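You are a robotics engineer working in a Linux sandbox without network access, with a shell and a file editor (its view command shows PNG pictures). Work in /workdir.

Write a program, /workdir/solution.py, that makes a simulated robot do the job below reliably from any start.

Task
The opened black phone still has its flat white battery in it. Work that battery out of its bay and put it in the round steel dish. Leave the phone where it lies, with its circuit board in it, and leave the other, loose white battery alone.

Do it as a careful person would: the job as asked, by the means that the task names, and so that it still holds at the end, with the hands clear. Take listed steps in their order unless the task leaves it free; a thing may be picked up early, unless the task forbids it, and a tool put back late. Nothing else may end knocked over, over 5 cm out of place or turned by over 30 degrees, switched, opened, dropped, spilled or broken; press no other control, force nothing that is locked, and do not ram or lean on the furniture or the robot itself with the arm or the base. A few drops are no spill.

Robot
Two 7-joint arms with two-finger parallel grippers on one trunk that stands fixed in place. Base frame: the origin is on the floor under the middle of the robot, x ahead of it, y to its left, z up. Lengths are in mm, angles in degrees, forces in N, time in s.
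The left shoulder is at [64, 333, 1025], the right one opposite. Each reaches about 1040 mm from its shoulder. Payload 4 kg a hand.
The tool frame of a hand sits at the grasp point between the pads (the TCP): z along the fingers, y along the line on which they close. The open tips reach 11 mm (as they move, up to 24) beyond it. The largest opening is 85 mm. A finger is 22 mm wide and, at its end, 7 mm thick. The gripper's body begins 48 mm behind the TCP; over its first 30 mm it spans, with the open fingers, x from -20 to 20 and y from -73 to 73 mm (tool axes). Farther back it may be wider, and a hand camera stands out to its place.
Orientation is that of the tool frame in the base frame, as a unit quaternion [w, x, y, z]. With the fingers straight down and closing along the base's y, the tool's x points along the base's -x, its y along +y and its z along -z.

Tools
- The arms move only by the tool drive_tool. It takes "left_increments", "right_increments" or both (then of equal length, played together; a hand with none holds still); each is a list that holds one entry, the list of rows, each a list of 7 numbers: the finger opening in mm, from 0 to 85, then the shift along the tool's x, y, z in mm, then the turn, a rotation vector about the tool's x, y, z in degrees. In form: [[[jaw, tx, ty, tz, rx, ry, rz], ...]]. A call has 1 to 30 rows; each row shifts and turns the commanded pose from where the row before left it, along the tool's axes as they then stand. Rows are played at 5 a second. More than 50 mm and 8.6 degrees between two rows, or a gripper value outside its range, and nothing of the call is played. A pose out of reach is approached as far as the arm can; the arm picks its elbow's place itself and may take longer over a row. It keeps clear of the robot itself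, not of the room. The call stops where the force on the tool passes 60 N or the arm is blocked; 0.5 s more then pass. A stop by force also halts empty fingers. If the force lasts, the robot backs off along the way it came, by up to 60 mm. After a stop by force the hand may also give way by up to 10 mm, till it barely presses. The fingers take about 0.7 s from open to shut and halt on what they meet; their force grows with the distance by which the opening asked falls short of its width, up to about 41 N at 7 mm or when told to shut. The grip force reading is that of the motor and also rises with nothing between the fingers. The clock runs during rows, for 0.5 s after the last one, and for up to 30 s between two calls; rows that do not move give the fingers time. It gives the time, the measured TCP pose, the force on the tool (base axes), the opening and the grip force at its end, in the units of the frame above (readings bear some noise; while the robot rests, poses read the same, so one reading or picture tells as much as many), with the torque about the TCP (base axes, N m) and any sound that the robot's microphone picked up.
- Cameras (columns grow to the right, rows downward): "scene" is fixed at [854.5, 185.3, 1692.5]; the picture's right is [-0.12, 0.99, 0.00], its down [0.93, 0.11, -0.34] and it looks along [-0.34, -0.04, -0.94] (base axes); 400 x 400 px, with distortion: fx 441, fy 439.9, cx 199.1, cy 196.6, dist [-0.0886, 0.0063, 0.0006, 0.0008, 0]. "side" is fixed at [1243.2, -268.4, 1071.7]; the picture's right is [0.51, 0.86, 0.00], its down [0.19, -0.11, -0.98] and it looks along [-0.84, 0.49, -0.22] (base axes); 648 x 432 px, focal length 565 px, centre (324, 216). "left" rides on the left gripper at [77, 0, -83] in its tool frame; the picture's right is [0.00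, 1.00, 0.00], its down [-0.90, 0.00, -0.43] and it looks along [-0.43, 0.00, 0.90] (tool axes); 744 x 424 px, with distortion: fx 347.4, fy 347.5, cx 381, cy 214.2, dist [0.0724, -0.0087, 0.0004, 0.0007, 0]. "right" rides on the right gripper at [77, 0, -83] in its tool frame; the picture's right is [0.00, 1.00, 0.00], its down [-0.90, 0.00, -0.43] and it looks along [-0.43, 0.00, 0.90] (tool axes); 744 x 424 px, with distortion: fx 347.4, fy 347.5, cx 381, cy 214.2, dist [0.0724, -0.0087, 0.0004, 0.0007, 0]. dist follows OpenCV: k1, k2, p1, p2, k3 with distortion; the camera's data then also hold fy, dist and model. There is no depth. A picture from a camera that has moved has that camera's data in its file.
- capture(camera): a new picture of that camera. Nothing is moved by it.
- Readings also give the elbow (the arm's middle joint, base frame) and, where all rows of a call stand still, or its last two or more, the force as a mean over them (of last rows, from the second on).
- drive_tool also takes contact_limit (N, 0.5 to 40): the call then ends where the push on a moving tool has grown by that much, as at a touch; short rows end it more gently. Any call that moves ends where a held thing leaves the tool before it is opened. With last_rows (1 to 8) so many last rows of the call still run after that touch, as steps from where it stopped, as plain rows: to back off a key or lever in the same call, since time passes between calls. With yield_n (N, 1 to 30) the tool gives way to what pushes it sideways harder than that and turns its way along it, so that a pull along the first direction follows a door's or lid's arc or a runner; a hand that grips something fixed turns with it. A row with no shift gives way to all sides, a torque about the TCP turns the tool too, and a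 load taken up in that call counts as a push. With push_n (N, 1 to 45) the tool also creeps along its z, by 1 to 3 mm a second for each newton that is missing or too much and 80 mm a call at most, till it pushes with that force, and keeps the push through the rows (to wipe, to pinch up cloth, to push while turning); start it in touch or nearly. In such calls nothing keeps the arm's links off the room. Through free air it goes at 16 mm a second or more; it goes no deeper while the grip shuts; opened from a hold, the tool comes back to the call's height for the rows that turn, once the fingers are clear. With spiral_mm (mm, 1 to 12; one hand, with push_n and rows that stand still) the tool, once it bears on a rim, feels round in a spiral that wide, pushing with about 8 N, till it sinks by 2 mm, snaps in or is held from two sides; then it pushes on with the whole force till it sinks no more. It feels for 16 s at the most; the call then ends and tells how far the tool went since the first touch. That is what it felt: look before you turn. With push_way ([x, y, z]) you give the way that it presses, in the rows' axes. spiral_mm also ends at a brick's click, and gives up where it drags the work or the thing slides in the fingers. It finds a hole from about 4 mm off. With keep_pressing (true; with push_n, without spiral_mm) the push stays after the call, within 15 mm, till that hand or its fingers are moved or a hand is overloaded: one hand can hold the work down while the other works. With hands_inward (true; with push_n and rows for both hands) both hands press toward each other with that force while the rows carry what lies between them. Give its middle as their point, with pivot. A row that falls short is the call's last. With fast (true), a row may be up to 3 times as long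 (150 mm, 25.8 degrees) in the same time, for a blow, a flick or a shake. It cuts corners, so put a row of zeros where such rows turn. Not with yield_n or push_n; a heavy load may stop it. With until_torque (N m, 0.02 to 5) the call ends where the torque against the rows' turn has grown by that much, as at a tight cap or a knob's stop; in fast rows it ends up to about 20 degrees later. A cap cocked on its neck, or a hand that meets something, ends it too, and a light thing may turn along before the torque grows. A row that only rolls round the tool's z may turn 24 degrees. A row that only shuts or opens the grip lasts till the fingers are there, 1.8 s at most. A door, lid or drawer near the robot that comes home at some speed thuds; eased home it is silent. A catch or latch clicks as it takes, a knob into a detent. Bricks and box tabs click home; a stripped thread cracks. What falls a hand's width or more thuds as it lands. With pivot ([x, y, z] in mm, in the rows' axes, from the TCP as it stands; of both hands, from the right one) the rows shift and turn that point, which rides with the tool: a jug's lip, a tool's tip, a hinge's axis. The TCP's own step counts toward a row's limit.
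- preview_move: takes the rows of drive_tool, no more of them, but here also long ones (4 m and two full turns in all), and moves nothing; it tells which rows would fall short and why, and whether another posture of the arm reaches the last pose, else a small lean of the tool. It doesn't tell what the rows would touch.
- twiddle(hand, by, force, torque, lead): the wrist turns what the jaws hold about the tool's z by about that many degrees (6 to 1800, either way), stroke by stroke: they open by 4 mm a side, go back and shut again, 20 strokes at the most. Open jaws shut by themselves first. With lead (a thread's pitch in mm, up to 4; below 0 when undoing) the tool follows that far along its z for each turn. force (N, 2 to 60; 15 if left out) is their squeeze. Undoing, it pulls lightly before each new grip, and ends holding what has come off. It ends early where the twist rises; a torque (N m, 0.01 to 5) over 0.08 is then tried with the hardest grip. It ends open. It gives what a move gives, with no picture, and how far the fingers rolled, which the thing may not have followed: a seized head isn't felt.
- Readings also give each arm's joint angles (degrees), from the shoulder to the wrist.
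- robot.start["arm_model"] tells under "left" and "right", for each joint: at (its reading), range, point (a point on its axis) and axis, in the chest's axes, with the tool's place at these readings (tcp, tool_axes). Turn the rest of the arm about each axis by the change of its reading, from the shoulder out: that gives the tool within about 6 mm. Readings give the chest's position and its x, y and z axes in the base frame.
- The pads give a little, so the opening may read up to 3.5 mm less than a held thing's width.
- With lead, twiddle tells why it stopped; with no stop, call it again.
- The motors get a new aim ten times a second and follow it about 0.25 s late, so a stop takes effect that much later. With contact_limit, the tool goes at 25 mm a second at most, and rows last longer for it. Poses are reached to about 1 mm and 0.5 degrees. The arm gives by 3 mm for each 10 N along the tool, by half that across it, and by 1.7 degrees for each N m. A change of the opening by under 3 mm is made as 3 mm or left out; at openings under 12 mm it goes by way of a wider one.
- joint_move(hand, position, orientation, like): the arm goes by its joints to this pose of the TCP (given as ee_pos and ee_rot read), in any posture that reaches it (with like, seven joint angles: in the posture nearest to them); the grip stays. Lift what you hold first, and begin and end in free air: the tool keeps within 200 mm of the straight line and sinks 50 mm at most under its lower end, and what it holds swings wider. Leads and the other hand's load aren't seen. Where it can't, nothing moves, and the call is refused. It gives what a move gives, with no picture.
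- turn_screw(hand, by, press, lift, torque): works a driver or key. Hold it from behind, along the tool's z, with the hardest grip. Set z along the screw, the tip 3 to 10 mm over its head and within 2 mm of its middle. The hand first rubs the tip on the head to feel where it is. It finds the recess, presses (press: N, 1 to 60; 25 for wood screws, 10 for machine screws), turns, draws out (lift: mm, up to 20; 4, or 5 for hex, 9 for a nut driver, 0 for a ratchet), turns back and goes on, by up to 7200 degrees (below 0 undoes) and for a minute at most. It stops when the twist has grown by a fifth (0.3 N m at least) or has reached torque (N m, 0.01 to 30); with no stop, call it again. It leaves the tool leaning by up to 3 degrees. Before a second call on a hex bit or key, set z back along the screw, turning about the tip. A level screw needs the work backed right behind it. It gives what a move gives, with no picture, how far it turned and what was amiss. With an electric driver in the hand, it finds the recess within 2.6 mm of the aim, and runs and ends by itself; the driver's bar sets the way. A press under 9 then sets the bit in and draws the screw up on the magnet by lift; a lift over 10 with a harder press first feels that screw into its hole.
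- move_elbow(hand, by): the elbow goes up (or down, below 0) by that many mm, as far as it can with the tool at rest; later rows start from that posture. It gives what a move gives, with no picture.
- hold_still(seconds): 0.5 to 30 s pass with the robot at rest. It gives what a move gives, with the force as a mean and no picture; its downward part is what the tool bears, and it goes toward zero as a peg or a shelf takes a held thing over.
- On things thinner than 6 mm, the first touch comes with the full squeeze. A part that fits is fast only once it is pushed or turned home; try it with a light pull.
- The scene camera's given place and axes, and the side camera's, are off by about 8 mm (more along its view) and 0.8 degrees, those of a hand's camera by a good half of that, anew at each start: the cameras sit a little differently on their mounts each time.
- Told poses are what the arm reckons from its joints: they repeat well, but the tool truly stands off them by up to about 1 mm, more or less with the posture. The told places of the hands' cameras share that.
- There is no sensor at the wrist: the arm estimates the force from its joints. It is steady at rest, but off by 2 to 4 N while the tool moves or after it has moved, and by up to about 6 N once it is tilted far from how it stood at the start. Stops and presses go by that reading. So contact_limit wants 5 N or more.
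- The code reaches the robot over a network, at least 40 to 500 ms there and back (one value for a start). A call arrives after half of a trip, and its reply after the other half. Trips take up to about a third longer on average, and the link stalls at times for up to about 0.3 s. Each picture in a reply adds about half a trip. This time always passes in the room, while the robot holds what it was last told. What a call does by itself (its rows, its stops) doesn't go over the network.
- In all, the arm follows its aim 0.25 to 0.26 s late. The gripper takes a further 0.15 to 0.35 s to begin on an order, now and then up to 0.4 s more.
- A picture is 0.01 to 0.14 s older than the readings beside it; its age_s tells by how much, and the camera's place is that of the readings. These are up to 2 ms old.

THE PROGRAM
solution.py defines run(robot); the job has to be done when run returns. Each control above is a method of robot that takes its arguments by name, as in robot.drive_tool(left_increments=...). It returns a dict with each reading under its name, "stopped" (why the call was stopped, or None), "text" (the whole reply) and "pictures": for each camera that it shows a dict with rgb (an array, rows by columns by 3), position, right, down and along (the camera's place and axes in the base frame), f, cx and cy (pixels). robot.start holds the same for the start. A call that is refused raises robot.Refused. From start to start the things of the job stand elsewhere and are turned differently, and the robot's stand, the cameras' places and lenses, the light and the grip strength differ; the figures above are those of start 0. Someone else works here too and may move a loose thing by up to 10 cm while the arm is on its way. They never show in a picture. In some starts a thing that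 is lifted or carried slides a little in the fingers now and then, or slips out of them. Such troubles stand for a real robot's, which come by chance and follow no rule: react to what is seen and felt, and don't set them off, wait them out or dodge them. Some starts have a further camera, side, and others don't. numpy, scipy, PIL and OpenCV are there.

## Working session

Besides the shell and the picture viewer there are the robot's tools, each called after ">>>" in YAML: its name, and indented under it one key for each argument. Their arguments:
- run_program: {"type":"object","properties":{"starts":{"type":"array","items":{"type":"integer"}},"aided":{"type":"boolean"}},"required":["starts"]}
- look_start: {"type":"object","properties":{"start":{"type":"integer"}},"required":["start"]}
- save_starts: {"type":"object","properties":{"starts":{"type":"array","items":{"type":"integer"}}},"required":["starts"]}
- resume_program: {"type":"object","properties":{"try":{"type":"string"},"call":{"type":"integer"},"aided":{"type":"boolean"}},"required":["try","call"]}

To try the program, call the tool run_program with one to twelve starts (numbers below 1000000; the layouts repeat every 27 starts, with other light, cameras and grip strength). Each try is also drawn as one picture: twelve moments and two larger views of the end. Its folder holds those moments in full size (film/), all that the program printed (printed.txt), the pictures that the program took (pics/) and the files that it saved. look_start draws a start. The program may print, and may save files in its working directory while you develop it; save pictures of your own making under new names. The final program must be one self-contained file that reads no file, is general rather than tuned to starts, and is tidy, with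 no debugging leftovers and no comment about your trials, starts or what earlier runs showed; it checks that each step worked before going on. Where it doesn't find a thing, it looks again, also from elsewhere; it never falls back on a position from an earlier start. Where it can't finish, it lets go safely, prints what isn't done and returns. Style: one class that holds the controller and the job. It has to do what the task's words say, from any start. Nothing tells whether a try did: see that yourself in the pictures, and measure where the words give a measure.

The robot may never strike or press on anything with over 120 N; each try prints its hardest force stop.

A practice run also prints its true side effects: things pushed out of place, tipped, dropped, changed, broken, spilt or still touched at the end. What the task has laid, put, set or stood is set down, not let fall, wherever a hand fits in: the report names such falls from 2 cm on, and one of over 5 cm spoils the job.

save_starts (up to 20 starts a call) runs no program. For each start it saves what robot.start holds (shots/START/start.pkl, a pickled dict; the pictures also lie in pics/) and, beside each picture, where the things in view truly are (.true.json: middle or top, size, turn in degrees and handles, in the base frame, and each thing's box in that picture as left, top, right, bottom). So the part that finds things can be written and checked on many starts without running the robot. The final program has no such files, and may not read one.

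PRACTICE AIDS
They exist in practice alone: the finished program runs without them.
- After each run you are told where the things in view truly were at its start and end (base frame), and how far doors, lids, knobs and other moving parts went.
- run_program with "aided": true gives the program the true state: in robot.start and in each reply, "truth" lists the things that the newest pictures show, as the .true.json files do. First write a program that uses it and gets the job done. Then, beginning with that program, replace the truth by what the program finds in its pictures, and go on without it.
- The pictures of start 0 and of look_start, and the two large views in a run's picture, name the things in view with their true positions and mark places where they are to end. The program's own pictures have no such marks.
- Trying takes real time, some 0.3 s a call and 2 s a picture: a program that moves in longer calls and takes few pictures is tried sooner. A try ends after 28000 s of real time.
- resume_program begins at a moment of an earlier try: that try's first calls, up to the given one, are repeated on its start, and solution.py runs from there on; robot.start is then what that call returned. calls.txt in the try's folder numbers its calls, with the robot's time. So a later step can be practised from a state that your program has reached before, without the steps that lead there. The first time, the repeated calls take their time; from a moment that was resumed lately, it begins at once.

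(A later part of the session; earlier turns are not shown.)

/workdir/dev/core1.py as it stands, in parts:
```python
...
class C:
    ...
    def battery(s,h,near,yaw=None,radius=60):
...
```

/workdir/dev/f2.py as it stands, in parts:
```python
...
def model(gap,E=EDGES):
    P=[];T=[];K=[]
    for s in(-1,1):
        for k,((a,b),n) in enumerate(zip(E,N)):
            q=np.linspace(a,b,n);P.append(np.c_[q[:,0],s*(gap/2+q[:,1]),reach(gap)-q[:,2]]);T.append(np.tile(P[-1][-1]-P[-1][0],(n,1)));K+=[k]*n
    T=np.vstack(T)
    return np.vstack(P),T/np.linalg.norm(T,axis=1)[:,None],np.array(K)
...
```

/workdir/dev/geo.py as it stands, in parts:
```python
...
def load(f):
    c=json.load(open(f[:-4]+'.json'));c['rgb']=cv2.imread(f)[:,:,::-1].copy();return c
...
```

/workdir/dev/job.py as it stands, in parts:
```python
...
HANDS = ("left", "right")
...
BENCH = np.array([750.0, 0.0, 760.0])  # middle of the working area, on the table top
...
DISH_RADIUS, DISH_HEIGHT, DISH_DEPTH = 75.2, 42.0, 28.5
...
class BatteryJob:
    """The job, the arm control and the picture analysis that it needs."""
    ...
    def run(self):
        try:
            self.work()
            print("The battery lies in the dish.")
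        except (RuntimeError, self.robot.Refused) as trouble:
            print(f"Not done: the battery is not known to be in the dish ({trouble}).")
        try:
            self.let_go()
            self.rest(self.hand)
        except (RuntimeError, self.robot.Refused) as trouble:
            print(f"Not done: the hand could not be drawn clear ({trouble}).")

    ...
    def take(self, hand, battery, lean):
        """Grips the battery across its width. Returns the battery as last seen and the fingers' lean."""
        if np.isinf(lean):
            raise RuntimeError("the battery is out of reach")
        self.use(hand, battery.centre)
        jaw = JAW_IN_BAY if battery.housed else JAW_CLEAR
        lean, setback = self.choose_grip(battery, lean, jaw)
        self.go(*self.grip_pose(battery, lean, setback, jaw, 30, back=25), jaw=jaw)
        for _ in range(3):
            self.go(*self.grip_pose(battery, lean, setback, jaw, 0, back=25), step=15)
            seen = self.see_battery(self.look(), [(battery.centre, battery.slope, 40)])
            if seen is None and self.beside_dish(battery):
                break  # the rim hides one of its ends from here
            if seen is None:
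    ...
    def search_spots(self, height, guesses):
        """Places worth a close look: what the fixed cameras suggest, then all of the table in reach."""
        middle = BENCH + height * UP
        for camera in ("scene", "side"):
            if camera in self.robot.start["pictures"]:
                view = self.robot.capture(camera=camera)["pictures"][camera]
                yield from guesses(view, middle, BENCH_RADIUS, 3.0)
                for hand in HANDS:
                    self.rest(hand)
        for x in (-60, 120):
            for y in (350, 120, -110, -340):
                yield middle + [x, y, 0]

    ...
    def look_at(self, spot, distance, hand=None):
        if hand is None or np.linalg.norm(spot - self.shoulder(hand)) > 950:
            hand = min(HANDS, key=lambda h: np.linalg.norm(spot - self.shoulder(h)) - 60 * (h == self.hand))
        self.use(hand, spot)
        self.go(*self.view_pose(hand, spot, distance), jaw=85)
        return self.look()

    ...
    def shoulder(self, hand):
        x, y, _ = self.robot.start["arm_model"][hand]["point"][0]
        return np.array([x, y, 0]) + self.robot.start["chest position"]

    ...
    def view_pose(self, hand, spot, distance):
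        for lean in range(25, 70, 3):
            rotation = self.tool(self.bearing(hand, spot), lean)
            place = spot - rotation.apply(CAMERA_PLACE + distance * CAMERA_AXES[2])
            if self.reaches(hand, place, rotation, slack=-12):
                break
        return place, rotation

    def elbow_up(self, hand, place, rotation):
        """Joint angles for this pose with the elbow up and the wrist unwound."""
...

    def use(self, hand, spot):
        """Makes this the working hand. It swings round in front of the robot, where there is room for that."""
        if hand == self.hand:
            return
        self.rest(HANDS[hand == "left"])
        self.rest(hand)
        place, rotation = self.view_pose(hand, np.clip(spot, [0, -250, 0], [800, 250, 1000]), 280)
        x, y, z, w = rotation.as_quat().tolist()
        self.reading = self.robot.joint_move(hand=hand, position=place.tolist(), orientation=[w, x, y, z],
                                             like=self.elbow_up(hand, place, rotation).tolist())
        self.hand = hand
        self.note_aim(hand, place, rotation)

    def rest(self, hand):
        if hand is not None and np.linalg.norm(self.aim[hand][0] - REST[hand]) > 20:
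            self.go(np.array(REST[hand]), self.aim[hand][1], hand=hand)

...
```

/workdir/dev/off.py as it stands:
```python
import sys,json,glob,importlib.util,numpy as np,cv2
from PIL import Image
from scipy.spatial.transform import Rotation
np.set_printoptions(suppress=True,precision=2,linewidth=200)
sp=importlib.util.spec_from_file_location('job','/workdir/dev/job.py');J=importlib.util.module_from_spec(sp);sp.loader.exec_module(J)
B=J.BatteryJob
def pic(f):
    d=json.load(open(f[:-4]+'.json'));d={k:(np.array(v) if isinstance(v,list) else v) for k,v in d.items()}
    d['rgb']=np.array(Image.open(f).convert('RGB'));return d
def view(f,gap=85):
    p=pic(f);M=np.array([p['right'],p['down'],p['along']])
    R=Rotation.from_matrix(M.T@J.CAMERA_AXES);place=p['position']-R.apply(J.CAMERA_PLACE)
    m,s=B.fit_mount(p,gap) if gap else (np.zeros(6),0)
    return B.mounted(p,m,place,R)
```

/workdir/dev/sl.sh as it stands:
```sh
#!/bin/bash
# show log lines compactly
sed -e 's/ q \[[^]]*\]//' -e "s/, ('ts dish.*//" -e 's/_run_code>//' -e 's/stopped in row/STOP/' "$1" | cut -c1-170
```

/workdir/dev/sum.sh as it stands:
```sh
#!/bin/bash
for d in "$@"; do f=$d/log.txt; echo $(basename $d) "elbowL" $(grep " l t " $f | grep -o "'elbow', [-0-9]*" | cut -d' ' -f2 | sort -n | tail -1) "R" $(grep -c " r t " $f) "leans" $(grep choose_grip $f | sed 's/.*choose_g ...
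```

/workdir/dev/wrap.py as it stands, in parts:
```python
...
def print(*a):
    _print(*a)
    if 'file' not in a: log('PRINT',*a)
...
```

>>> run_program:
  starts: [79,200,201,202,203,204,205,206,207,208,209,210]

```text
start 79: the program ran to its end; ended at 144 s after 83 calls; force stops 0; side effects: none; picture: runs/032_start79/film.png
truly, at the start (base frame, mm): phone battery middle [673.0, -183.0, 767.0], turned -92.0 degrees; steel parts dish middle [941.0, 60.0, 781.0], turned 92.0 degrees; opened phone middle [673.0, -170.0, 765.0], turned -92.0 degrees; sprung arm of the tweezers middle [656.0, -314.0, 767.0], turned to 4.2 degrees (shut 4.0, open 0.0); steel tweezers middle [657.0, -312.0, 763.0], turned 52.0 degrees; main board middle [675.0, -115.0, 766.0], turned -92.0 degrees
truly, at the end (base frame, mm): phone battery middle [944.0, 60.0, 776.0], turned -175.0 degrees; steel parts dish middle [941.0, 60.0, 781.0], turned 92.0 degrees; sprung arm of the tweezers middle [656.0, -314.0, 767.0], turned to 4.2 degrees (shut 4.0, open 0.0); steel tweezers middle [657.0, -312.0, 763.0], turned 52.0 degrees; pry tool middle [726.0, -307.0, 763.0], turned -126.0 degrees; opened phone middle [673.0, -170.0, 765.0], turned -92.0 degrees; back cover middle [761.0, -412.0, 761.0], turned -180.0 degrees; inner frame middle [765.0, -409.0, 766.0], turned 179.0 degrees; swollen battery middle [625.0, -649.0, 764.0], turned -82.0 degrees; screwdriver swivel cap middle [784.0, -342.0, 770.0], turned to -0.0 degrees (shut 0.0, open 360.0)
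truly, parts that move: sprung arm of the tweezers turns from 4 (shut) to 0 (open) degrees: 4.2 at the start, 4.2 to 4.2 on the way, 4.2 at the end; screwdriver swivel cap turns from 0 (shut) to 360 (open) degrees: -0 at the start, -0 to -0 on the way, -0 at the end
Trying again: the battery slipped out.
Trying again: the battery slipped out.
Trying again: the battery slipped out.
The battery lies in the dish.

start 200: the program ran to its end; ended at 107 s after 48 calls; force stops 0; side effects: none; picture: runs/032_start200/film.png
truly, at the start (base frame, mm): phone battery middle [773.0, -123.0, 767.0], turned -92.0 degrees; steel parts dish middle [801.0, 221.0, 781.0], turned -57.0 degrees; sprung arm of the tweezers middle [756.0, -254.0, 767.0], turned to 4.2 degrees (shut 4.0, open 0.0); steel tweezers middle [757.0, -252.0, 763.0], turned 52.0 degrees; opened phone middle [773.0, -110.0, 765.0], turned -92.0 degrees; main board middle [775.0, -55.0, 766.0], turned -92.0 degrees; pry tool middle [826.0, -247.0, 763.0], turned -126.0 degrees
truly, at the end (base frame, mm): phone battery middle [803.0, 223.0, 776.0], turned -120.0 degrees; steel parts dish middle [801.0, 221.0, 781.0], turned -57.0 degrees; steel tweezers middle [757.0, -252.0, 763.0], turned 52.0 degrees; sprung arm of the tweezers middle [756.0, -254.0, 767.0], turned to 4.2 degrees (shut 4.0, open 0.0)
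truly, parts that move: sprung arm of the tweezers turns from 4 (shut) to 0 (open) degrees: 4.2 at the start, 4.2 to 4.2 on the way, 4.2 at the end; screwdriver swivel cap turns from 0 (shut) to 360 (open) degrees: -0 at the start, -0 to -0 on the way, -0 at the end
The battery lies in the dish.

start 201: the program ran to its end; ended at 93 s after 44 calls; force stops 0; side effects: none; picture: runs/032_start201/film.png
truly, at the start (base frame, mm): phone battery middle [688.0, -16.0, 767.0], turned -92.0 degrees; steel parts dish middle [706.0, 305.0, 781.0], turned -79.0 degrees; sprung arm of the tweezers middle [671.0, -147.0, 767.0], turned to 4.2 degrees (shut 4.0, open 0.0); steel tweezers middle [673.0, -145.0, 763.0], turned 52.0 degrees; pry tool middle [741.0, -140.0, 763.0], turned -126.0 degrees; opened phone middle [688.0, -3.0, 765.0], turned -92.0 degrees; repair mat middle [740.0, -25.0, 762.0], turned -90.0 degrees; main board middle [690.0, 53.0, 766.0], turned -92.0 degrees; screwdriver swivel cap middle [799.0, -175.0, 770.0], turned to -0.0 degrees (shut 0.0, open 360.0); back cover middle [776.0, -245.0, 761.0], turned -179.0 degrees; inner frame middle [780.0, -242.0, 766.0], turned 179.0 degrees; precision screwdriver middle [829.0, -122.0, 770.0], turned -120.0 degrees; cleaning brush middle [803.0, -83.0, 772.0], turned -117.0 degrees; camera gasket middle [697.0, 143.0, 763.0], turned -58.0 degrees; speaker cover middle [768.0, 100.0, 763.0], turned -104.0 degrees
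truly, at the end (base frame, mm): phone battery middle [706.0, 304.0, 776.0], turned 87.0 degrees; steel parts dish middle [706.0, 305.0, 781.0], turned -78.0 degrees; camera gasket middle [697.0, 143.0, 763.0], turned -58.0 degrees; steel tweezers middle [673.0, -145.0, 763.0], turned 52.0 degrees; sprung arm of the tweezers middle [671.0, -147.0, 767.0], turned to 4.2 degrees (shut 4.0, open 0.0); main board middle [690.0, 53.0, 766.0], turned -92.0 degrees
truly, parts that move: sprung arm of the tweezers turns from 4 (shut) to 0 (open) degrees: 4.2 at the start, 4.2 to 4.2 on the way, 4.2 at the end; screwdriver swivel cap turns from 0 (shut) to 360 (open) degrees: -0 at the start, -0 to -0 on the way, -0 at the end
The battery lies in the dish.

start 202: the program ran to its end; ended at 105 s after 48 calls; force stops 0; side effects: none; picture: runs/032_start202/film.png
truly, at the start (base frame, mm): phone battery middle [773.0, -166.0, 767.0], turned -92.0 degrees; steel parts dish middle [890.0, 294.0, 781.0], turned 143.0 degrees
truly, at the end (base frame, mm): phone battery middle [894.0, 296.0, 776.0], turned -147.0 degrees; steel parts dish middle [890.0, 294.0, 781.0], turned 143.0 degrees; steel tweezers middle [757.0, -295.0, 763.0], turned 52.0 degrees; sprung arm of the tweezers middle [756.0, -297.0, 767.0], turned to 4.2 degrees (shut 4.0, open 0.0)
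truly, parts that move: sprung arm of the tweezers turns from 4 (shut) to 0 (open) degrees: 4.2 at the start, 4.2 to 4.2 on the way, 4.2 at the end; screwdriver swivel cap turns from 0 (shut) to 360 (open) degrees: -0 at the start, -0 to -0 on the way, -0 at the end
The battery lies in the dish.

start 203: the program ran to its end; ended at 96 s after 48 calls; force stops 0; side effects: none; picture: runs/032_start203/film.png
truly, at the start (base frame, mm): phone battery middle [773.0, -183.0, 767.0], turned -92.0 degrees; steel parts dish middle [748.0, 130.0, 781.0], turned -11.0 degrees
truly, at the end (base frame, mm): phone battery middle [749.0, 132.0, 776.0], turned -116.0 degrees; steel parts dish middle [748.0, 130.0, 781.0], turned -11.0 degrees; steel tweezers middle [758.0, -312.0, 763.0], turned 52.0 degrees; sprung arm of the tweezers middle [756.0, -314.0, 767.0], turned to 4.2 degrees (shut 4.0, open 0.0)
truly, parts that move: sprung arm of the tweezers turns from 4 (shut) to 0 (open) degrees: 4.2 at the start, 4.2 to 4.2 on the way, 4.2 at the end; screwdriver swivel cap turns from 0 (shut) to 360 (open) degrees: -0 at the start, -0 to -0 on the way, -0 at the end
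The battery lies in the dish.

start 204: the program ran to its end; ended at 101 s after 48 calls; force stops 0; side effects: none; picture: runs/032_start204/film.png
truly, at the start (base frame, mm): phone battery middle [723.0, -141.0, 767.0], turned -92.0 degrees; steel parts dish middle [761.0, 204.0, 781.0], turned -92.0 degrees; camera gasket middle [732.0, 18.0, 763.0], turned -58.0 degrees; main board middle [725.0, -73.0, 766.0], turned -92.0 degrees; opened phone middle [723.0, -128.0, 765.0], turned -92.0 degrees; sprung arm of the tweezers middle [706.0, -272.0, 767.0], turned to 4.2 degrees (shut 4.0, open 0.0); steel tweezers middle [707.0, -270.0, 763.0], turned 52.0 degrees
truly, at the end (base frame, mm): phone battery middle [762.0, 205.0, 776.0], turned -113.0 degrees; steel parts dish middle [761.0, 204.0, 781.0], turned -92.0 degrees; steel tweezers middle [708.0, -270.0, 763.0], turned 52.0 degrees; sprung arm of the tweezers middle [706.0, -272.0, 767.0], turned to 4.2 degrees (shut 4.0, open 0.0)
truly, parts that move: sprung arm of the tweezers turns from 4 (shut) to 0 (open) degrees: 4.2 at the start, 4.2 to 4.2 on the way, 4.2 at the end; screwdriver swivel cap turns from 0 (shut) to 360 (open) degrees: -0 at the start, -0 to -0 on the way, -0 at the end
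The battery lies in the dish.

start 205: the program ran to its end; ended at 150 s after 78 calls; force stops 0; side effects: none; picture: runs/032_start205/film.png
truly, at the start (base frame, mm): phone battery middle [723.0, -184.0, 767.0], turned -92.0 degrees; steel parts dish middle [742.0, 242.0, 781.0], turned -85.0 degrees; camera gasket middle [732.0, -25.0, 763.0], turned -58.0 degrees; opened phone middle [723.0, -171.0, 765.0], turned -92.0 degrees; sprung arm of the tweezers middle [706.0, -315.0, 767.0], turned to 4.2 degrees (shut 4.0, open 0.0); steel tweezers middle [708.0, -313.0, 763.0], turned 52.0 degrees; main board middle [725.0, -115.0, 766.0], turned -92.0 degrees
truly, at the end (base frame, mm): phone battery middle [742.0, 244.0, 776.0], turned -102.0 degrees; steel parts dish middle [742.0, 242.0, 781.0], turned -85.0 degrees; steel tweezers middle [708.0, -313.0, 763.0], turned 52.0 degrees; sprung arm of the tweezers middle [706.0, -315.0, 767.0], turned to 4.2 degrees (shut 4.0, open 0.0); pry tool middle [776.0, -308.0, 763.0], turned -126.0 degrees
truly, parts that move: sprung arm of the tweezers turns from 4 (shut) to 0 (open) degrees: 4.2 at the start, 4.2 to 4.2 on the way, 4.2 at the end; screwdriver swivel cap turns from 0 (shut) to 360 (open) degrees: -0 at the start, -0 to -0 on the way, -0 at the end
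Trying again: the battery slipped out.
The battery lies in the dish.

start 206: the program ran to its end; ended at 96 s after 48 calls; force stops 0; side effects: none; picture: runs/032_start206/film.png
truly, at the start (base frame, mm): phone battery middle [723.0, -198.0, 767.0], turned -92.0 degrees; steel parts dish middle [757.0, 141.0, 781.0], turned -15.0 degrees; opened phone middle [723.0, -185.0, 765.0], turned -92.0 degrees; sprung arm of the tweezers middle [706.0, -329.0, 767.0], turned to 4.2 degrees (shut 4.0, open 0.0); main board middle [725.0, -130.0, 766.0], turned -92.0 degrees; steel tweezers middle [707.0, -327.0, 763.0], turned 52.0 degrees; repair mat middle [775.0, -207.0, 762.0], turned -90.0 degrees; camera gasket middle [732.0, -39.0, 763.0], turned -58.0 degrees; pry tool middle [776.0, -322.0, 763.0], turned -126.0 degrees; speaker cover middle [803.0, -82.0, 763.0], turned -104.0 degrees; cleaning brush middle [838.0, -265.0, 772.0], turned -118.0 degrees; fingerprint sensor middle [839.0, -113.0, 763.0], turned -94.0 degrees
truly, at the end (base frame, mm): phone battery middle [757.0, 142.0, 776.0], turned -123.0 degrees; steel parts dish middle [757.0, 141.0, 781.0], turned -15.0 degrees; steel tweezers middle [707.0, -327.0, 763.0], turned 52.0 degrees; sprung arm of the tweezers middle [705.0, -329.0, 767.0], turned to 4.2 degrees (shut 4.0, open 0.0); pry tool middle [776.0, -322.0, 763.0], turned -126.0 degrees; opened phone middle [723.0, -185.0, 765.0], turned -92.0 degrees
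truly, parts that move: sprung arm of the tweezers turns from 4 (shut) to 0 (open) degrees: 4.2 at the start, 4.2 to 4.2 on the way, 4.2 at the end; screwdriver swivel cap turns from 0 (shut) to 360 (open) degrees: -0 at the start, -0 to -0 on the way, -0 at the end
The battery lies in the dish.

start 207: the program ran to its end; ended at 102 s after 48 calls; force stops 0; side effects: none; picture: runs/032_start207/film.png
truly, at the start (base frame, mm): phone battery middle [673.0, -139.0, 767.0], turned -92.0 degrees; steel parts dish middle [704.0, 350.0, 781.0], turned 81.0 degrees; main board middle [675.0, -70.0, 766.0], turned -92.0 degrees; opened phone middle [673.0, -126.0, 765.0], turned -92.0 degrees; camera gasket middle [682.0, 20.0, 763.0], turned -58.0 degrees; sprung arm of the tweezers middle [656.0, -270.0, 767.0], turned to 4.2 degrees (shut 4.0, open 0.0); steel tweezers middle [658.0, -268.0, 763.0], turned 52.0 degrees
truly, at the end (base frame, mm): phone battery middle [704.0, 351.0, 776.0], turned -93.0 degrees; steel parts dish middle [704.0, 350.0, 781.0], turned 81.0 degrees; steel tweezers middle [658.0, -268.0, 763.0], turned 52.0 degrees; sprung arm of the tweezers middle [656.0, -270.0, 767.0], turned to 4.2 degrees (shut 4.0, open 0.0); pry tool middle [726.0, -263.0, 763.0], turned -126.0 degrees; back cover middle [761.0, -368.0, 761.0], turned -179.0 degrees; inner frame middle [765.0, -365.0, 766.0], turned 179.0 degrees; swollen battery middle [625.0, -649.0, 764.0], turned -82.0 degrees; opened phone middle [673.0, -126.0, 765.0], turned -92.0 degrees; screwdriver swivel cap middle [784.0, -298.0, 770.0], turned to -0.0 degrees (shut 0.0, open 360.0)
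truly, parts that move: sprung arm of the tweezers turns from 4 (shut) to 0 (open) degrees: 4.2 at the start, 4.2 to 4.2 on the way, 4.2 at the end; screwdriver swivel cap turns from 0 (shut) to 360 (open) degrees: -0 at the start, -0 to -0 on the way, -0 at the end
The battery lies in the dish.

start 208: the program ran to its end; ended at 114 s after 48 calls; force stops 0; side effects: none; picture: runs/032_start208/film.png
truly, at the start (base frame, mm): phone battery middle [673.0, -110.0, 767.0], turned -92.0 degrees; steel parts dish middle [724.0, 139.0, 781.0], turned -5.0 degrees; sprung arm of the tweezers middle [656.0, -241.0, 767.0], turned to 4.2 degrees (shut 4.0, open 0.0); steel tweezers middle [657.0, -239.0, 763.0], turned 52.0 degrees; opened phone middle [673.0, -97.0, 765.0], turned -92.0 degrees; pry tool middle [726.0, -234.0, 763.0], turned -126.0 degrees; repair mat middle [725.0, -119.0, 762.0], turned -90.0 degrees; main board middle [675.0, -42.0, 766.0], turned -92.0 degrees; screwdriver swivel cap middle [784.0, -269.0, 770.0], turned to -0.0 degrees (shut 0.0, open 360.0); back cover middle [761.0, -339.0, 761.0], turned -180.0 degrees; inner frame middle [765.0, -336.0, 766.0], turned 179.0 degrees; camera gasket middle [682.0, 49.0, 763.0], turned -58.0 degrees; precision screwdriver middle [814.0, -217.0, 770.0], turned -120.0 degrees; cleaning brush middle [788.0, -177.0, 772.0], turned -118.0 degrees
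truly, at the end (base frame, mm): phone battery middle [725.0, 140.0, 776.0], turned -110.0 degrees; steel parts dish middle [724.0, 139.0, 781.0], turned -5.0 degrees; steel tweezers middle [657.0, -239.0, 763.0], turned 52.0 degrees; sprung arm of the tweezers middle [656.0, -241.0, 767.0], turned to 4.2 degrees (shut 4.0, open 0.0); swollen battery middle [625.0, -599.0, 764.0], turned -82.0 degrees; pry tool middle [726.0, -234.0, 763.0], turned -126.0 degrees; back cover middle [761.0, -339.0, 761.0], turned -180.0 degrees; inner frame middle [765.0, -336.0, 766.0], turned 179.0 degrees; camera gasket middle [682.0, 49.0, 763.0], turned -58.0 degrees
truly, parts that move: sprung arm of the tweezers turns from 4 (shut) to 0 (open) degrees: 4.2 at the start, 4.2 to 4.2 on the way, 4.2 at the end; screwdriver swivel cap turns from 0 (shut) to 360 (open) degrees: -0 at the start, -0 to -0 on the way, -0 at the end
The battery lies in the dish.

start 209: the program ran to its end; ended at 78 s after 44 calls; force stops 0; side effects: none; picture: runs/032_start209/film.png
truly, at the start (base frame, mm): phone battery middle [673.0, 48.0, 767.0], turned -92.0 degrees; steel parts dish middle [721.0, 367.0, 781.0], turned -53.0 degrees; swollen battery middle [625.0, -649.0, 764.0], turned -82.0 degrees; glued back cover middle [625.0, -800.0, 768.0], turned -86.0 degrees; customer phone middle [625.0, -800.0, 764.0], turned -86.0 degrees
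truly, at the end (base frame, mm): phone battery middle [722.0, 365.0, 776.0], turned 81.0 degrees; steel parts dish middle [721.0, 367.0, 781.0], turned -53.0 degrees; camera gasket middle [682.0, 207.0, 763.0], turned -58.0 degrees; board screw middle [672.0, 119.0, 764.0], turned -92.0 degrees; main board middle [675.0, 116.0, 766.0], turned -92.0 degrees; opened phone middle [674.0, 61.0, 765.0], turned -92.0 degrees; speaker cover middle [753.0, 164.0, 763.0], turned -104.0 degrees; swollen battery middle [625.0, -649.0, 764.0], turned -82.0 degrees
truly, parts that move: sprung arm of the tweezers turns from 4 (shut) to 0 (open) degrees: 4.2 at the start, 4.2 to 4.2 on the way, 4.2 at the end; screwdriver swivel cap turns from 0 (shut) to 360 (open) degrees: -0 at the start, -0 to -0 on the way, -0 at the end
The battery lies in the dish.

start 210: the program ran to its end; ended at 101 s after 48 calls; force stops 0; side effects: none; picture: runs/032_start210/film.png
truly, at the start (base frame, mm): phone battery middle [723.0, -86.0, 767.0], turned -92.0 degrees; steel parts dish middle [872.0, 205.0, 781.0], turned -85.0 degrees; sprung arm of the tweezers middle [706.0, -217.0, 767.0], turned to 4.2 degrees (shut 4.0, open 0.0); opened phone middle [723.0, -73.0, 765.0], turned -92.0 degrees; steel tweezers middle [707.0, -215.0, 763.0], turned 52.0 degrees
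truly, at the end (base frame, mm): phone battery middle [874.0, 206.0, 776.0], turned -163.0 degrees; steel parts dish middle [872.0, 205.0, 781.0], turned -85.0 degrees; steel tweezers middle [708.0, -215.0, 763.0], turned 52.0 degrees; sprung arm of the tweezers middle [706.0, -217.0, 767.0], turned to 4.2 degrees (shut 4.0, open 0.0); swollen battery middle [675.0, -599.0, 764.0], turned -82.0 degrees
truly, parts that move: sprung arm of the tweezers turns from 4 (shut) to 0 (open) degrees: 4.2 at the start, 4.2 to 4.2 on the way, 4.2 at the end; screwdriver swivel cap turns from 0 (shut) to 360 (open) degrees: -0 at the start, -0 to -0 on the way, -0 at the end
The battery lies in the dish.
```

```bash
cd /workdir && dev/sl.sh runs/032_start205/log.txt | sed -n 30,100p | cut -c1-130 | sed -e 's/ t [0-9.]* / /' -e 's/F \[[^]]*\]//' -e 's/(left hand)//' | grep -v "^[0-9]* .*take [lr] "; dev/sum.sh runs/032*
```

```text
25 find_battery_again>look_at>look cap right 
      see_battery (array([ 723.8, -185.5,  772. ]), array([158.2,   0.4,  -0.1]), False)
      plan_crossing (np.float64(78.9005253018479), array([713.4,  94.8, 803.8]), 20)
26 take>use>rest r [449.6, -379.7, 1058.8]  gap 84.9 0.1  
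27 deliver>take>use l [697.9, -165.8, 944.5]  gap 85.2 0.1  
      choose_grip (24, 0)
30 deliver>take>look cap left 
      see_battery (array([ 722.9, -186.1,  770.4]), array([158.1,   1. ,  -0.5]), False)
32 deliver>take>feel_down l [723.2, -186.1, 782.8]  gap 71.7 0.5  
34 deliver>take>grip l [723.5, -186.0, 785.3]  gap 63.3 32.4  
35 deliver>bear l [723.2, -186.0, 836.3]  gap 63.3 32.3  
36 deliver>bear l [713.0, 90.2, 836.8]  gap 54.9 0.0 STOP 13 : the held thing left the tool; t
PRINT Trying again: the battery slipped out.
37 let_go>release>grip l [713.2, 90.6, 836.9]  gap 70.8 0.0  
38 find_battery_again>look_at l [682.0, 102.3, 880.5]  gap 85.2 0.1  
39 find_battery_again>look_at>look cap left 
      fit_rim [742.2 240.8 802.5] 0.4300000071525574
      see_battery (array([730.8,  58.2, 765.7]), array([65.6, -1.3, -0.9]), False)
      plan_crossing (np.float64(77.9008140892312), array([710.8,  95.3, 803.8]), 20)
40 take>use>rest l [448.8, 268.9, 1060.5]  gap 85.2 0.0  
41 turn_in_place>take>use r [702.6, 42.6, 937.4]  gap 84.9 0.0  
      choose_grip (18, 0)
44 turn_in_place>take>look cap right 
      see_battery (array([731.4,  58.5, 765.6]), array([65.6, -1.1, -0.3]), False)
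46 turn_in_place>take>feel_down r [733.1, 61.3, 779.1]  gap 70.8 0.1  
48 turn_in_place>take>grip r [732.1, 61.0, 781.5]  gap 62.7 32.4  
49 deliver>turn_in_place>bear r [732.0, 60.6, 789.6]  gap 62.7 32.9  
50 deliver>turn_in_place>bear r [733.2, 58.5, 789.5]  gap 62.7 32.2  
51 deliver>turn_in_place>bear r [732.9, 58.9, 781.8]  gap 62.7 32.2  
52 turn_in_place>release>grip r [733.0, 58.8, 781.8]  gap 71.1 0.2  
53 deliver>turn_in_place>release r [716.7, 65.0, 834.4]  gap 71.1 0.1  
54 find_battery_again>look_at r [702.7, 43.7, 881.8]  gap 85.2 0.0  
55 find_battery_again>look_at>look cap right 
      fit_rim [741.6 242.3 801.9] 0.3799999952316284
      see_battery (array([730.5,  60.3, 767. ]), array([158. ,   0.4,  -0. ]), False)
      plan_crossing (np.float64(77.78047255920927), array([710.5,  95.4, 803.8]), 20)
56 take>use>rest r [450.4, -380.9, 1060.5]  gap 85.2 0.1  
57 deliver>take>use l [700.1, 72.1, 938.9]  gap 85.2 0.1  
      choose_grip (20, 0)
60 deliver>take>look cap left 
      see_battery (array([730.2,  59.7, 764.8]), array([157.7,   0.8,  -0.3]), False)
62 deliver>take>feel_down l [732.5, 59.2, 778.5]  gap 71.7 0.3  
64 deliver>take>grip l [732.3, 59.1, 780.9]  gap 62.7 32.1  
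65 deliver>bear l [732.7, 59.2, 838.5]  gap 62.7 32.3  
66 deliver>bear l [711.0, 97.8, 837.4]  gap 62.7 32.3  
67 deliver>bear l [742.7, 243.9, 837.9]  gap 62.7 31.0  
68 deliver>look cap left 
      fit_rim [741.8 241.6 801. ] 0.6299999952316284
69 deliver>bear l [742.7, 243.9, 837.6]  gap 62.7 30.8  
70 deliver>feel_down l [742.2, 243.5, 797.6]  gap 62.7 30.2 STOP 17 : the force on the tool c
71 deliver>release>grip l [742.2, 243.5, 797.6]  gap 71.1 0.0  
72 deliver>release l [739.0, 230.6, 835.2]  gap 71.1 0.1  
73 find_battery_again>look_at l [709.7, 247.9, 881.4]  gap 85.2 0.1  
74 find_battery_again>look_at>look cap left 
      fit_rim [741.8 242.1 802. ] 1.0
      see_battery (array([741.6, 241.5, 778.2]), array([77.9, -0.2,  0.1]), False)
75 _run_module_as_main>lies_in_dish l [708.8, 246.1, 889.5]  gap 85.2 0.2  
76 lies_in_dish>look cap left 
      see_battery (array([741.8, 241.3, 777.9]), array([77.9, -0.4,  0.2]), False)
032_start200 elbowL 363 R 16 leans (18,0) (25,0) hard 0
032_start201 elbowL 338 R 1 leans (18,0) (20,0) hard 0
032_start202 elbowL 368 R 16 leans (18,0) (30,0) hard 0
032_start203 elbowL 396 R 16 leans (18,0) (32,0) hard 0
032_start204 elbowL 394 R 16 leans (18,0) (20,0) hard 0
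032_start205 elbowL 440 R 30 leans (18,0) (24,0) (18,0) (20,0) hard 0
032_start206 elbowL 345 R 16 leans (18,0) (26,0) hard 0
032_start207 elbowL 380 R 16 leans (18,0) (20,0) hard 0
032_start208 elbowL 375 R 16 leans (18,0) (20,0) hard 0
032_start209 elbowL 349 R 1 leans (18,0) (20,0) hard 0
032_start210 elbowL 448 R 16 leans (18,0) (22,0) hard 0
032_start79 elbowL 353 R 16 leans (18,0) (41,0) (43,0) (43,0) (43,0) hard 0
```

```bash
cd /workdir && for d in runs/03[012]*; do grep -H " l t " $d/log.txt | awk -F"'elbow', " '{split($2,a,"]"); if (a[1]>385) print $0}' | sed -e 's/F \[[^]]*\]//' -e 's/gap.* q/q/' -e 's/runs.//' -e 's/.log.txt//' | cut -c1-150; done
```

```text
030_start18:3 look_at>use>rest l t 3.9 [449.4, 269.2, 1059.4]  q [-28, 18, -49, 89, 14, 79, 157, 'elbow', 395]  
030_start21:3 look_at>use>rest l t 4.2 [449.5, 270.0, 1059.7]  q [-25, 17, -45, 89, 12, 79, 159, 'elbow', 386]  
032_start203:3 look_at>use>rest l t 3.7 [450.0, 270.5, 1059.9]  q [-28, 18, -50, 89, 14, 79, 157, 'elbow', 396]  
032_start204:3 look_at>use>rest l t 3.6 [449.2, 270.3, 1059.7]  q [-28, 18, -49, 89, 13, 79, 158, 'elbow', 394]  
032_start205:3 look_at>use>rest l t 3.3 [449.6, 267.4, 1061.1]  q [-38, 24, -69, 89, 23, 82, 148, 'elbow', 440]  ['the left upper arm leant on somethi
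032_start210:3 look_at>use>rest l t 4.2 [450.0, 269.6, 1060.2]  q [-38, 26, -71, 89, 24, 83, 146, 'elbow', 448]  
```

```bash
cd /workdir && grep -l "leant\|hardest press" runs/*/log.txt | tr '\n' ' '; grep -h -m1 "leant" runs/032_start205/log.txt | cut -c150-500; cat > dev/jm.py <<'E'
from off import *
import pickle
from types import SimpleNamespace as NS
def fk(model,q,chest):
    turned, shift = Rotation.identity(), np.zeros(3);pts=[]
    for point, axis, change in zip(model["point"], model["axis"], q - np.array(model["at"])):
        point = turned.apply(point) + shift;pts.append(point+chest)
        joint = Rotation.from_rotvec(turned.apply(axis) * change, degrees=True)
        turned, shift = joint * turned, joint.apply(shift - point) + point
    return turned.apply(model["tcp"]) + shift+chest, turned * Rotation.from_matrix(np.transpose(model["tool_axes"])),pts
body=np.array([[x,y,z] for x,y,z in[(105,25,-83),(105,-25,-83),(20,75,-50),(20,-75,-50),(-20,75,-50),(-20,-75,-50)]])
for s in range(27):
    d=pickle.load(open(f'/workdir/shots/{s}/start.pkl','rb'));b=B(NS(start=d));m=d['arm_model']['left']
    t=[x for x in json.load(open(glob.glob(f'/workdir/shots/{s}/pics/*scene.true.json')[0])) if 'dish' in x['name']] if 0 else None
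    out=[]
    for spot in([650,200,802],[800,200,802],[750,60,802]):
        p,R=b.view_pose('left',np.array(spot,float),280);q1=b.elbow_up('left',p,R);q0=np.array(d['left_joint angles'])
        my=el=0;mz=9999
        for f in np.linspace(0,1,30):
            P,RR,pts=fk(m,q0+f*(q1-q0),np.array(d['chest position']));my=max(my,(P+RR.apply(body))[:,1].max());el=max(el,pts[3][1]);mz=min(mz,P[2])
        out.append((round(my),round(el),round(mz)))
    print(s,round(d['left_ee_pos'][1]),round(d['left_elbow'][1]),out)
print(m['range'])
E
cd dev && python jm.py
```

```text
runs/026_start0/log.txt runs/032_start205/log.txt rm leant on something, up to 22 N']
0 342 276 [(417, 300, 974), (417, 287, 974), (417, 276, 974)]
1 414 229 [(491, 300, 970), (490, 287, 972), (490, 235, 972)]
2 421 330 [(496, 330, 974), (496, 330, 974), (496, 330, 974)]
3 259 355 [(334, 355, 974), (334, 355, 974), (334, 355, 974)]
4 185 339 [(289, 339, 974), (286, 339, 974), (260, 339, 974)]
5 236 335 [(311, 335, 974), (311, 335, 974), (311, 335, 974)]
6 351 238 [(433, 300, 971), (426, 287, 972), (426, 239, 972)]
7 329 223 [(418, 300, 973), (404, 287, 974), (404, 235, 974)]
8 180 336 [(289, 336, 974), (286, 336, 974), (255, 336, 974)]
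9 284 349 [(359, 349, 974), (359, 349, 974), (359, 349, 974)]
10 387 208 [(473, 300, 972), (463, 287, 974), (462, 235, 974)]
11 250 388 [(325, 388, 974), (325, 388, 974), (325, 388, 974)]
12 339 218 [(429, 300, 974), (414, 287, 974), (414, 235, 974)]
13 250 347 [(326, 350, 974), (326, 358, 974), (325, 353, 974)]
14 181 339 [(289, 339, 974), (286, 339, 974), (256, 339, 974)]
15 221 333 [(297, 334, 974), (297, 334, 974), (297, 334, 974)]
16 220 338 [(296, 338, 974), (295, 338, 974), (295, 338, 974)]
17 166 342 [(289, 342, 974), (286, 342, 974), (241, 342, 974)]
18 255 400 [(330, 400, 971), (330, 400, 974), (330, 400, 974)]
19 184 345 [(289, 345, 974), (286, 345, 974), (259, 345, 974)]
20 320 115 [(455, 355, 974), (491, 394, 974), (450, 378, 974)]
21 246 386 [(321, 386, 974), (321, 386, 974), (321, 386, 974)]
22 230 347 [(305, 347, 974), (305, 350, 974), (305, 348, 974)]
23 391 318 [(466, 318, 974), (466, 318, 974), (466, 318, 974)]
24 318 262 [(401, 300, 974), (393, 287, 974), (393, 262, 974)]
25 123 318 [(289, 318, 974), (286, 318, 974), (199, 318, 974)]
26 390 263 [(465, 300, 974), (465, 287, 974), (465, 263, 974)]
[[-175.0, 175.0], [-126.0, 126.0], [-175.0, 175.0], [2.0, 145.0], [-175.0, 175.0], [-117.0, 117.0], [-175.0, 175.0]]
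```

```bash
cd /workdir && python - <<'E'
p='dev/job.py';s=open(p).read()
def rep(a,b):
    global s
    assert s.count(a)==1,(a,s.count(a));s=s.replace(a,b)
rep('''        self.rest(hand)
        place, rotation = self.view_pose(hand, np.clip(spot, [0, -250, 0], [800, 250, 1000]), 280)
''','''        place, rotation = self.view_pose(hand, BENCH + [-30, 0.3 * self.shoulder(hand)[1], DISH_HEIGHT], 280)
''')
rep('''    def use(self, hand, spot):''','''    def use(self, hand):''')
rep('''        self.use(hand, spot)
''','''        self.use(hand)
''')
rep('''        self.use(hand, battery.centre)
''','''        self.use(hand)
''')
rep('''                for hand in HANDS:
                    self.rest(hand)
''','''                self.rest(self.hand)
''')
open(p,'w').write(s)
E
sed -i 's/for spot in(\[650,200,802\],\[800,200,802\],\[750,60,802\])/for spot in([720,100,802],)/' dev/jm.py; (cd dev; python jm.py | tr '\n' ' ')
cat > dev/blind.py <<'E'

_g=BatteryJob.search_spots
def search_spots(s,height,guesses): return _g(s,height,lambda *a:[])
BatteryJob.search_spots=search_spots
E
cat dev/job.py dev/wrap.py dev/blind.py > solution.py
```

```text
0 342 276 [(417, 276, 974)] 1 414 229 [(490, 256, 972)] 2 421 330 [(496, 330, 974)] 3 259 355 [(334, 355, 974)] 4 185 339 [(260, 339, 974)] 5 236 335 [(311, 335, 974)] 6 351 238 [(426, 256, 971)] 7 329 223 [(404, 256, 974)] 8 180 336 [(255, 336, 974)] 9 284 349 [(359, 349, 974)] 10 387 208 [(462, 256, 973)] 11 250 388 [(325, 388, 974)] 12 339 218 [(414, 256, 974)] 13 250 347 [(325, 352, 974)] 14 181 339 [(256, 339, 974)] 15 221 333 [(297, 334, 974)] 16 220 338 [(295, 338, 974)] 17 166 342 [(241, 342, 974)] 18 255 400 [(330, 400, 973)] 19 184 345 [(259, 345, 974)] 20 320 115 [(449, 370, 974)] 21 246 386 [(321, 386, 974)] 22 230 347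 [(305, 348, 974)] 23 391 318 [(466, 318, 974)] 24 318 262 [(393, 262, 974)] 25 123 318 [(199, 318, 974)] 26 390 263 [(465, 263, 974)] [[-175.0, 175.0], [-126.0, 126.0], [-175.0, 175.0], [2.0, 145.0], [-175.0, 175.0], [-117.0, 117.0], [-175.0, 175.0]] 
```

>>> run_program:
  starts: [20,25,2,17]
  aided: true

```text
start 20: the program ran to its end; ended at 79 s after 48 calls; force stops 0; side effects: none; picture: runs/033_start20/film.png
truly, at the start (base frame, mm): phone battery middle [673.0, 48.0, 767.0], turned -92.0 degrees; steel parts dish middle [721.0, 367.0, 781.0], turned -53.0 degrees; sprung arm of the tweezers middle [656.0, -83.0, 767.0], turned to 4.2 degrees (shut 4.0, open 0.0); steel tweezers middle [658.0, -81.0, 763.0], turned 52.0 degrees; opened phone middle [673.0, 61.0, 765.0], turned -92.0 degrees; pry tool middle [726.0, -76.0, 763.0], turned -126.0 degrees; main board middle [675.0, 116.0, 766.0], turned -92.0 degrees; repair mat middle [725.0, 39.0, 762.0], turned -90.0 degrees
truly, at the end (base frame, mm): phone battery middle [721.0, 366.0, 776.0], turned 81.0 degrees; steel parts dish middle [721.0, 367.0, 781.0], turned -53.0 degrees; camera gasket middle [682.0, 207.0, 763.0], turned -58.0 degrees; main board middle [675.0, 116.0, 766.0], turned -92.0 degrees; opened phone middle [673.0, 61.0, 765.0], turned -92.0 degrees; speaker cover middle [753.0, 164.0, 763.0], turned -104.0 degrees; swollen battery middle [625.0, -649.0, 764.0], turned -82.0 degrees
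truly, parts that move: sprung arm of the tweezers turns from 4 (shut) to 0 (open) degrees: 4.2 at the start, 4.2 to 4.2 on the way, 4.2 at the end
The battery lies in the dish.

start 25: the program ran to its end; ended at 130 s after 72 calls; force stops 0; side effects: none; picture: runs/033_start25/film.png
truly, at the start (base frame, mm): phone battery middle [673.0, -183.0, 767.0], turned -92.0 degrees; steel parts dish middle [941.0, 60.0, 781.0], turned 92.0 degrees; camera gasket middle [682.0, -24.0, 763.0], turned -58.0 degrees; sprung arm of the tweezers middle [656.0, -314.0, 767.0], turned to 4.2 degrees (shut 4.0, open 0.0); steel tweezers middle [657.0, -312.0, 763.0], turned 52.0 degrees
truly, at the end (base frame, mm): phone battery middle [945.0, 60.0, 776.0], turned 179.0 degrees; steel parts dish middle [941.0, 60.0, 781.0], turned 92.0 degrees; sprung arm of the tweezers middle [656.0, -314.0, 767.0], turned to 4.2 degrees (shut 4.0, open 0.0); steel tweezers middle [657.0, -312.0, 763.0], turned 52.0 degrees; pry tool middle [726.0, -307.0, 763.0], turned -126.0 degrees; opened phone middle [674.0, -170.0, 765.0], turned -92.0 degrees; back cover middle [761.0, -412.0, 761.0], turned -180.0 degrees; inner frame middle [765.0, -409.0, 766.0], turned 179.0 degrees; swollen battery middle [625.0, -649.0, 764.0], turned -82.0 degrees; screwdriver swivel cap middle [784.0, -342.0, 770.0], turned to -0.0 degrees (shut 0.0, open 360.0); repair mat middle [725.0, -192.0, 762.0], turned -90.0 degrees
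truly, parts that move: sprung arm of the tweezers turns from 4 (shut) to 0 (open) degrees: 4.2 at the start, 4.2 to 4.2 on the way, 4.2 at the end; screwdriver swivel cap turns from 0 (shut) to 360 (open) degrees: -0 at the start, -0 to -0 on the way, -0 at the end
The battery lies in the dish.

start 2: the program ran to its end; ended at 86 s after 48 calls; force stops 0; side effects: none; picture: runs/033_start2/film.png
truly, at the start (base frame, mm): phone battery middle [673.0, 146.0, 767.0], turned -92.0 degrees; steel parts dish middle [749.0, 417.0, 781.0], turned 2.0 degrees; sprung arm of the tweezers middle [656.0, 15.0, 767.0], turned to 4.2 degrees (shut 4.0, open 0.0); steel tweezers middle [658.0, 17.0, 763.0], turned 52.0 degrees
truly, at the end (base frame, mm): phone battery middle [749.0, 414.0, 776.0], turned 74.0 degrees; steel parts dish middle [749.0, 417.0, 781.0], turned 2.0 degrees; board screw middle [672.0, 217.0, 764.0], turned -92.0 degrees; main board middle [675.0, 214.0, 766.0], turned -92.0 degrees; opened phone middle [673.0, 159.0, 765.0], turned -92.0 degrees; swollen battery middle [625.0, -599.0, 764.0], turned -82.0 degrees; speaker cover middle [753.0, 262.0, 763.0], turned -104.0 degrees; repair mat middle [725.0, 137.0, 762.0], turned -90.0 degrees; sprung arm of the tweezers middle [656.0, 15.0, 767.0], turned to 4.2 degrees (shut 4.0, open 0.0); steel tweezers middle [658.0, 17.0, 763.0], turned 52.0 degrees
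truly, parts that move: sprung arm of the tweezers turns from 4 (shut) to 0 (open) degrees: 4.2 at the start, 4.2 to 4.2 on the way, 4.2 at the end; screwdriver swivel cap turns from 0 (shut) to 360 (open) degrees: -0 at the start, -0 to -0 on the way, -0 at the end
The battery lies in the dish.

start 17: the program ran to its end; ended at 115 s after 56 calls; force stops 0; side effects: none; picture: runs/033_start17/film.png
truly, at the start (base frame, mm): phone battery middle [723.0, -198.0, 767.0], turned -92.0 degrees; steel parts dish middle [757.0, 141.0, 781.0], turned -15.0 degrees; sprung arm of the tweezers middle [706.0, -329.0, 767.0], turned to 4.2 degrees (shut 4.0, open 0.0); steel tweezers middle [708.0, -327.0, 763.0], turned 52.0 degrees; opened phone middle [723.0, -185.0, 765.0], turned -92.0 degrees; main board middle [725.0, -129.0, 766.0], turned -92.0 degrees; pry tool middle [776.0, -322.0, 763.0], turned -126.0 degrees; repair mat middle [775.0, -207.0, 762.0], turned -90.0 degrees; camera gasket middle [732.0, -39.0, 763.0], turned -58.0 degrees; cleaning brush middle [838.0, -265.0, 772.0], turned -118.0 degrees; screwdriver swivel cap middle [834.0, -357.0, 770.0], turned to -0.0 degrees (shut 0.0, open 360.0); speaker cover middle [803.0, -82.0, 763.0], turned -104.0 degrees; precision screwdriver middle [864.0, -304.0, 770.0], turned -120.0 degrees; back cover middle [811.0, -427.0, 761.0], turned -179.0 degrees; inner frame middle [815.0, -424.0, 766.0], turned 179.0 degrees; fingerprint sensor middle [839.0, -113.0, 763.0], turned -94.0 degrees
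truly, at the end (base frame, mm): phone battery middle [758.0, 143.0, 776.0], turned -123.0 degrees; steel parts dish middle [757.0, 141.0, 781.0], turned -15.0 degrees; steel tweezers middle [708.0, -327.0, 763.0], turned 52.0 degrees; sprung arm of the tweezers middle [706.0, -329.0, 767.0], turned to 4.2 degrees (shut 4.0, open 0.0); pry tool middle [776.0, -322.0, 763.0], turned -126.0 degrees; opened phone middle [724.0, -185.0, 765.0], turned -92.0 degrees
truly, parts that move: sprung arm of the tweezers turns from 4 (shut) to 0 (open) degrees: 4.2 at the start, 4.2 to 4.2 on the way, 4.2 at the end; screwdriver swivel cap turns from 0 (shut) to 360 (open) degrees: -0 at the start, -0 to -0 on the way, -0 at the end
The battery lies in the dish.
```

```bash
cd /workdir && dev/sum.sh runs/033*; grep -c "look_at>look" runs/033*/log.txt; grep -l "leant\|hardest press" runs/033*/log.txt
```

```text
033_start17 elbowL 340 R 16 leans (18,0) (26,0) hard 0
033_start2 elbowL 372 R 1 leans (18,0) (20,0) hard 0
033_start20 elbowL 344 R 1 leans (18,0) (20,0) hard 0
033_start25 elbowL 339 R 22 leans (18,0) (41,0) hard 0
runs/033_start17/log.txt:7
runs/033_start2/log.txt:5
runs/033_start20/log.txt:5
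runs/033_start25/log.txt:11
```

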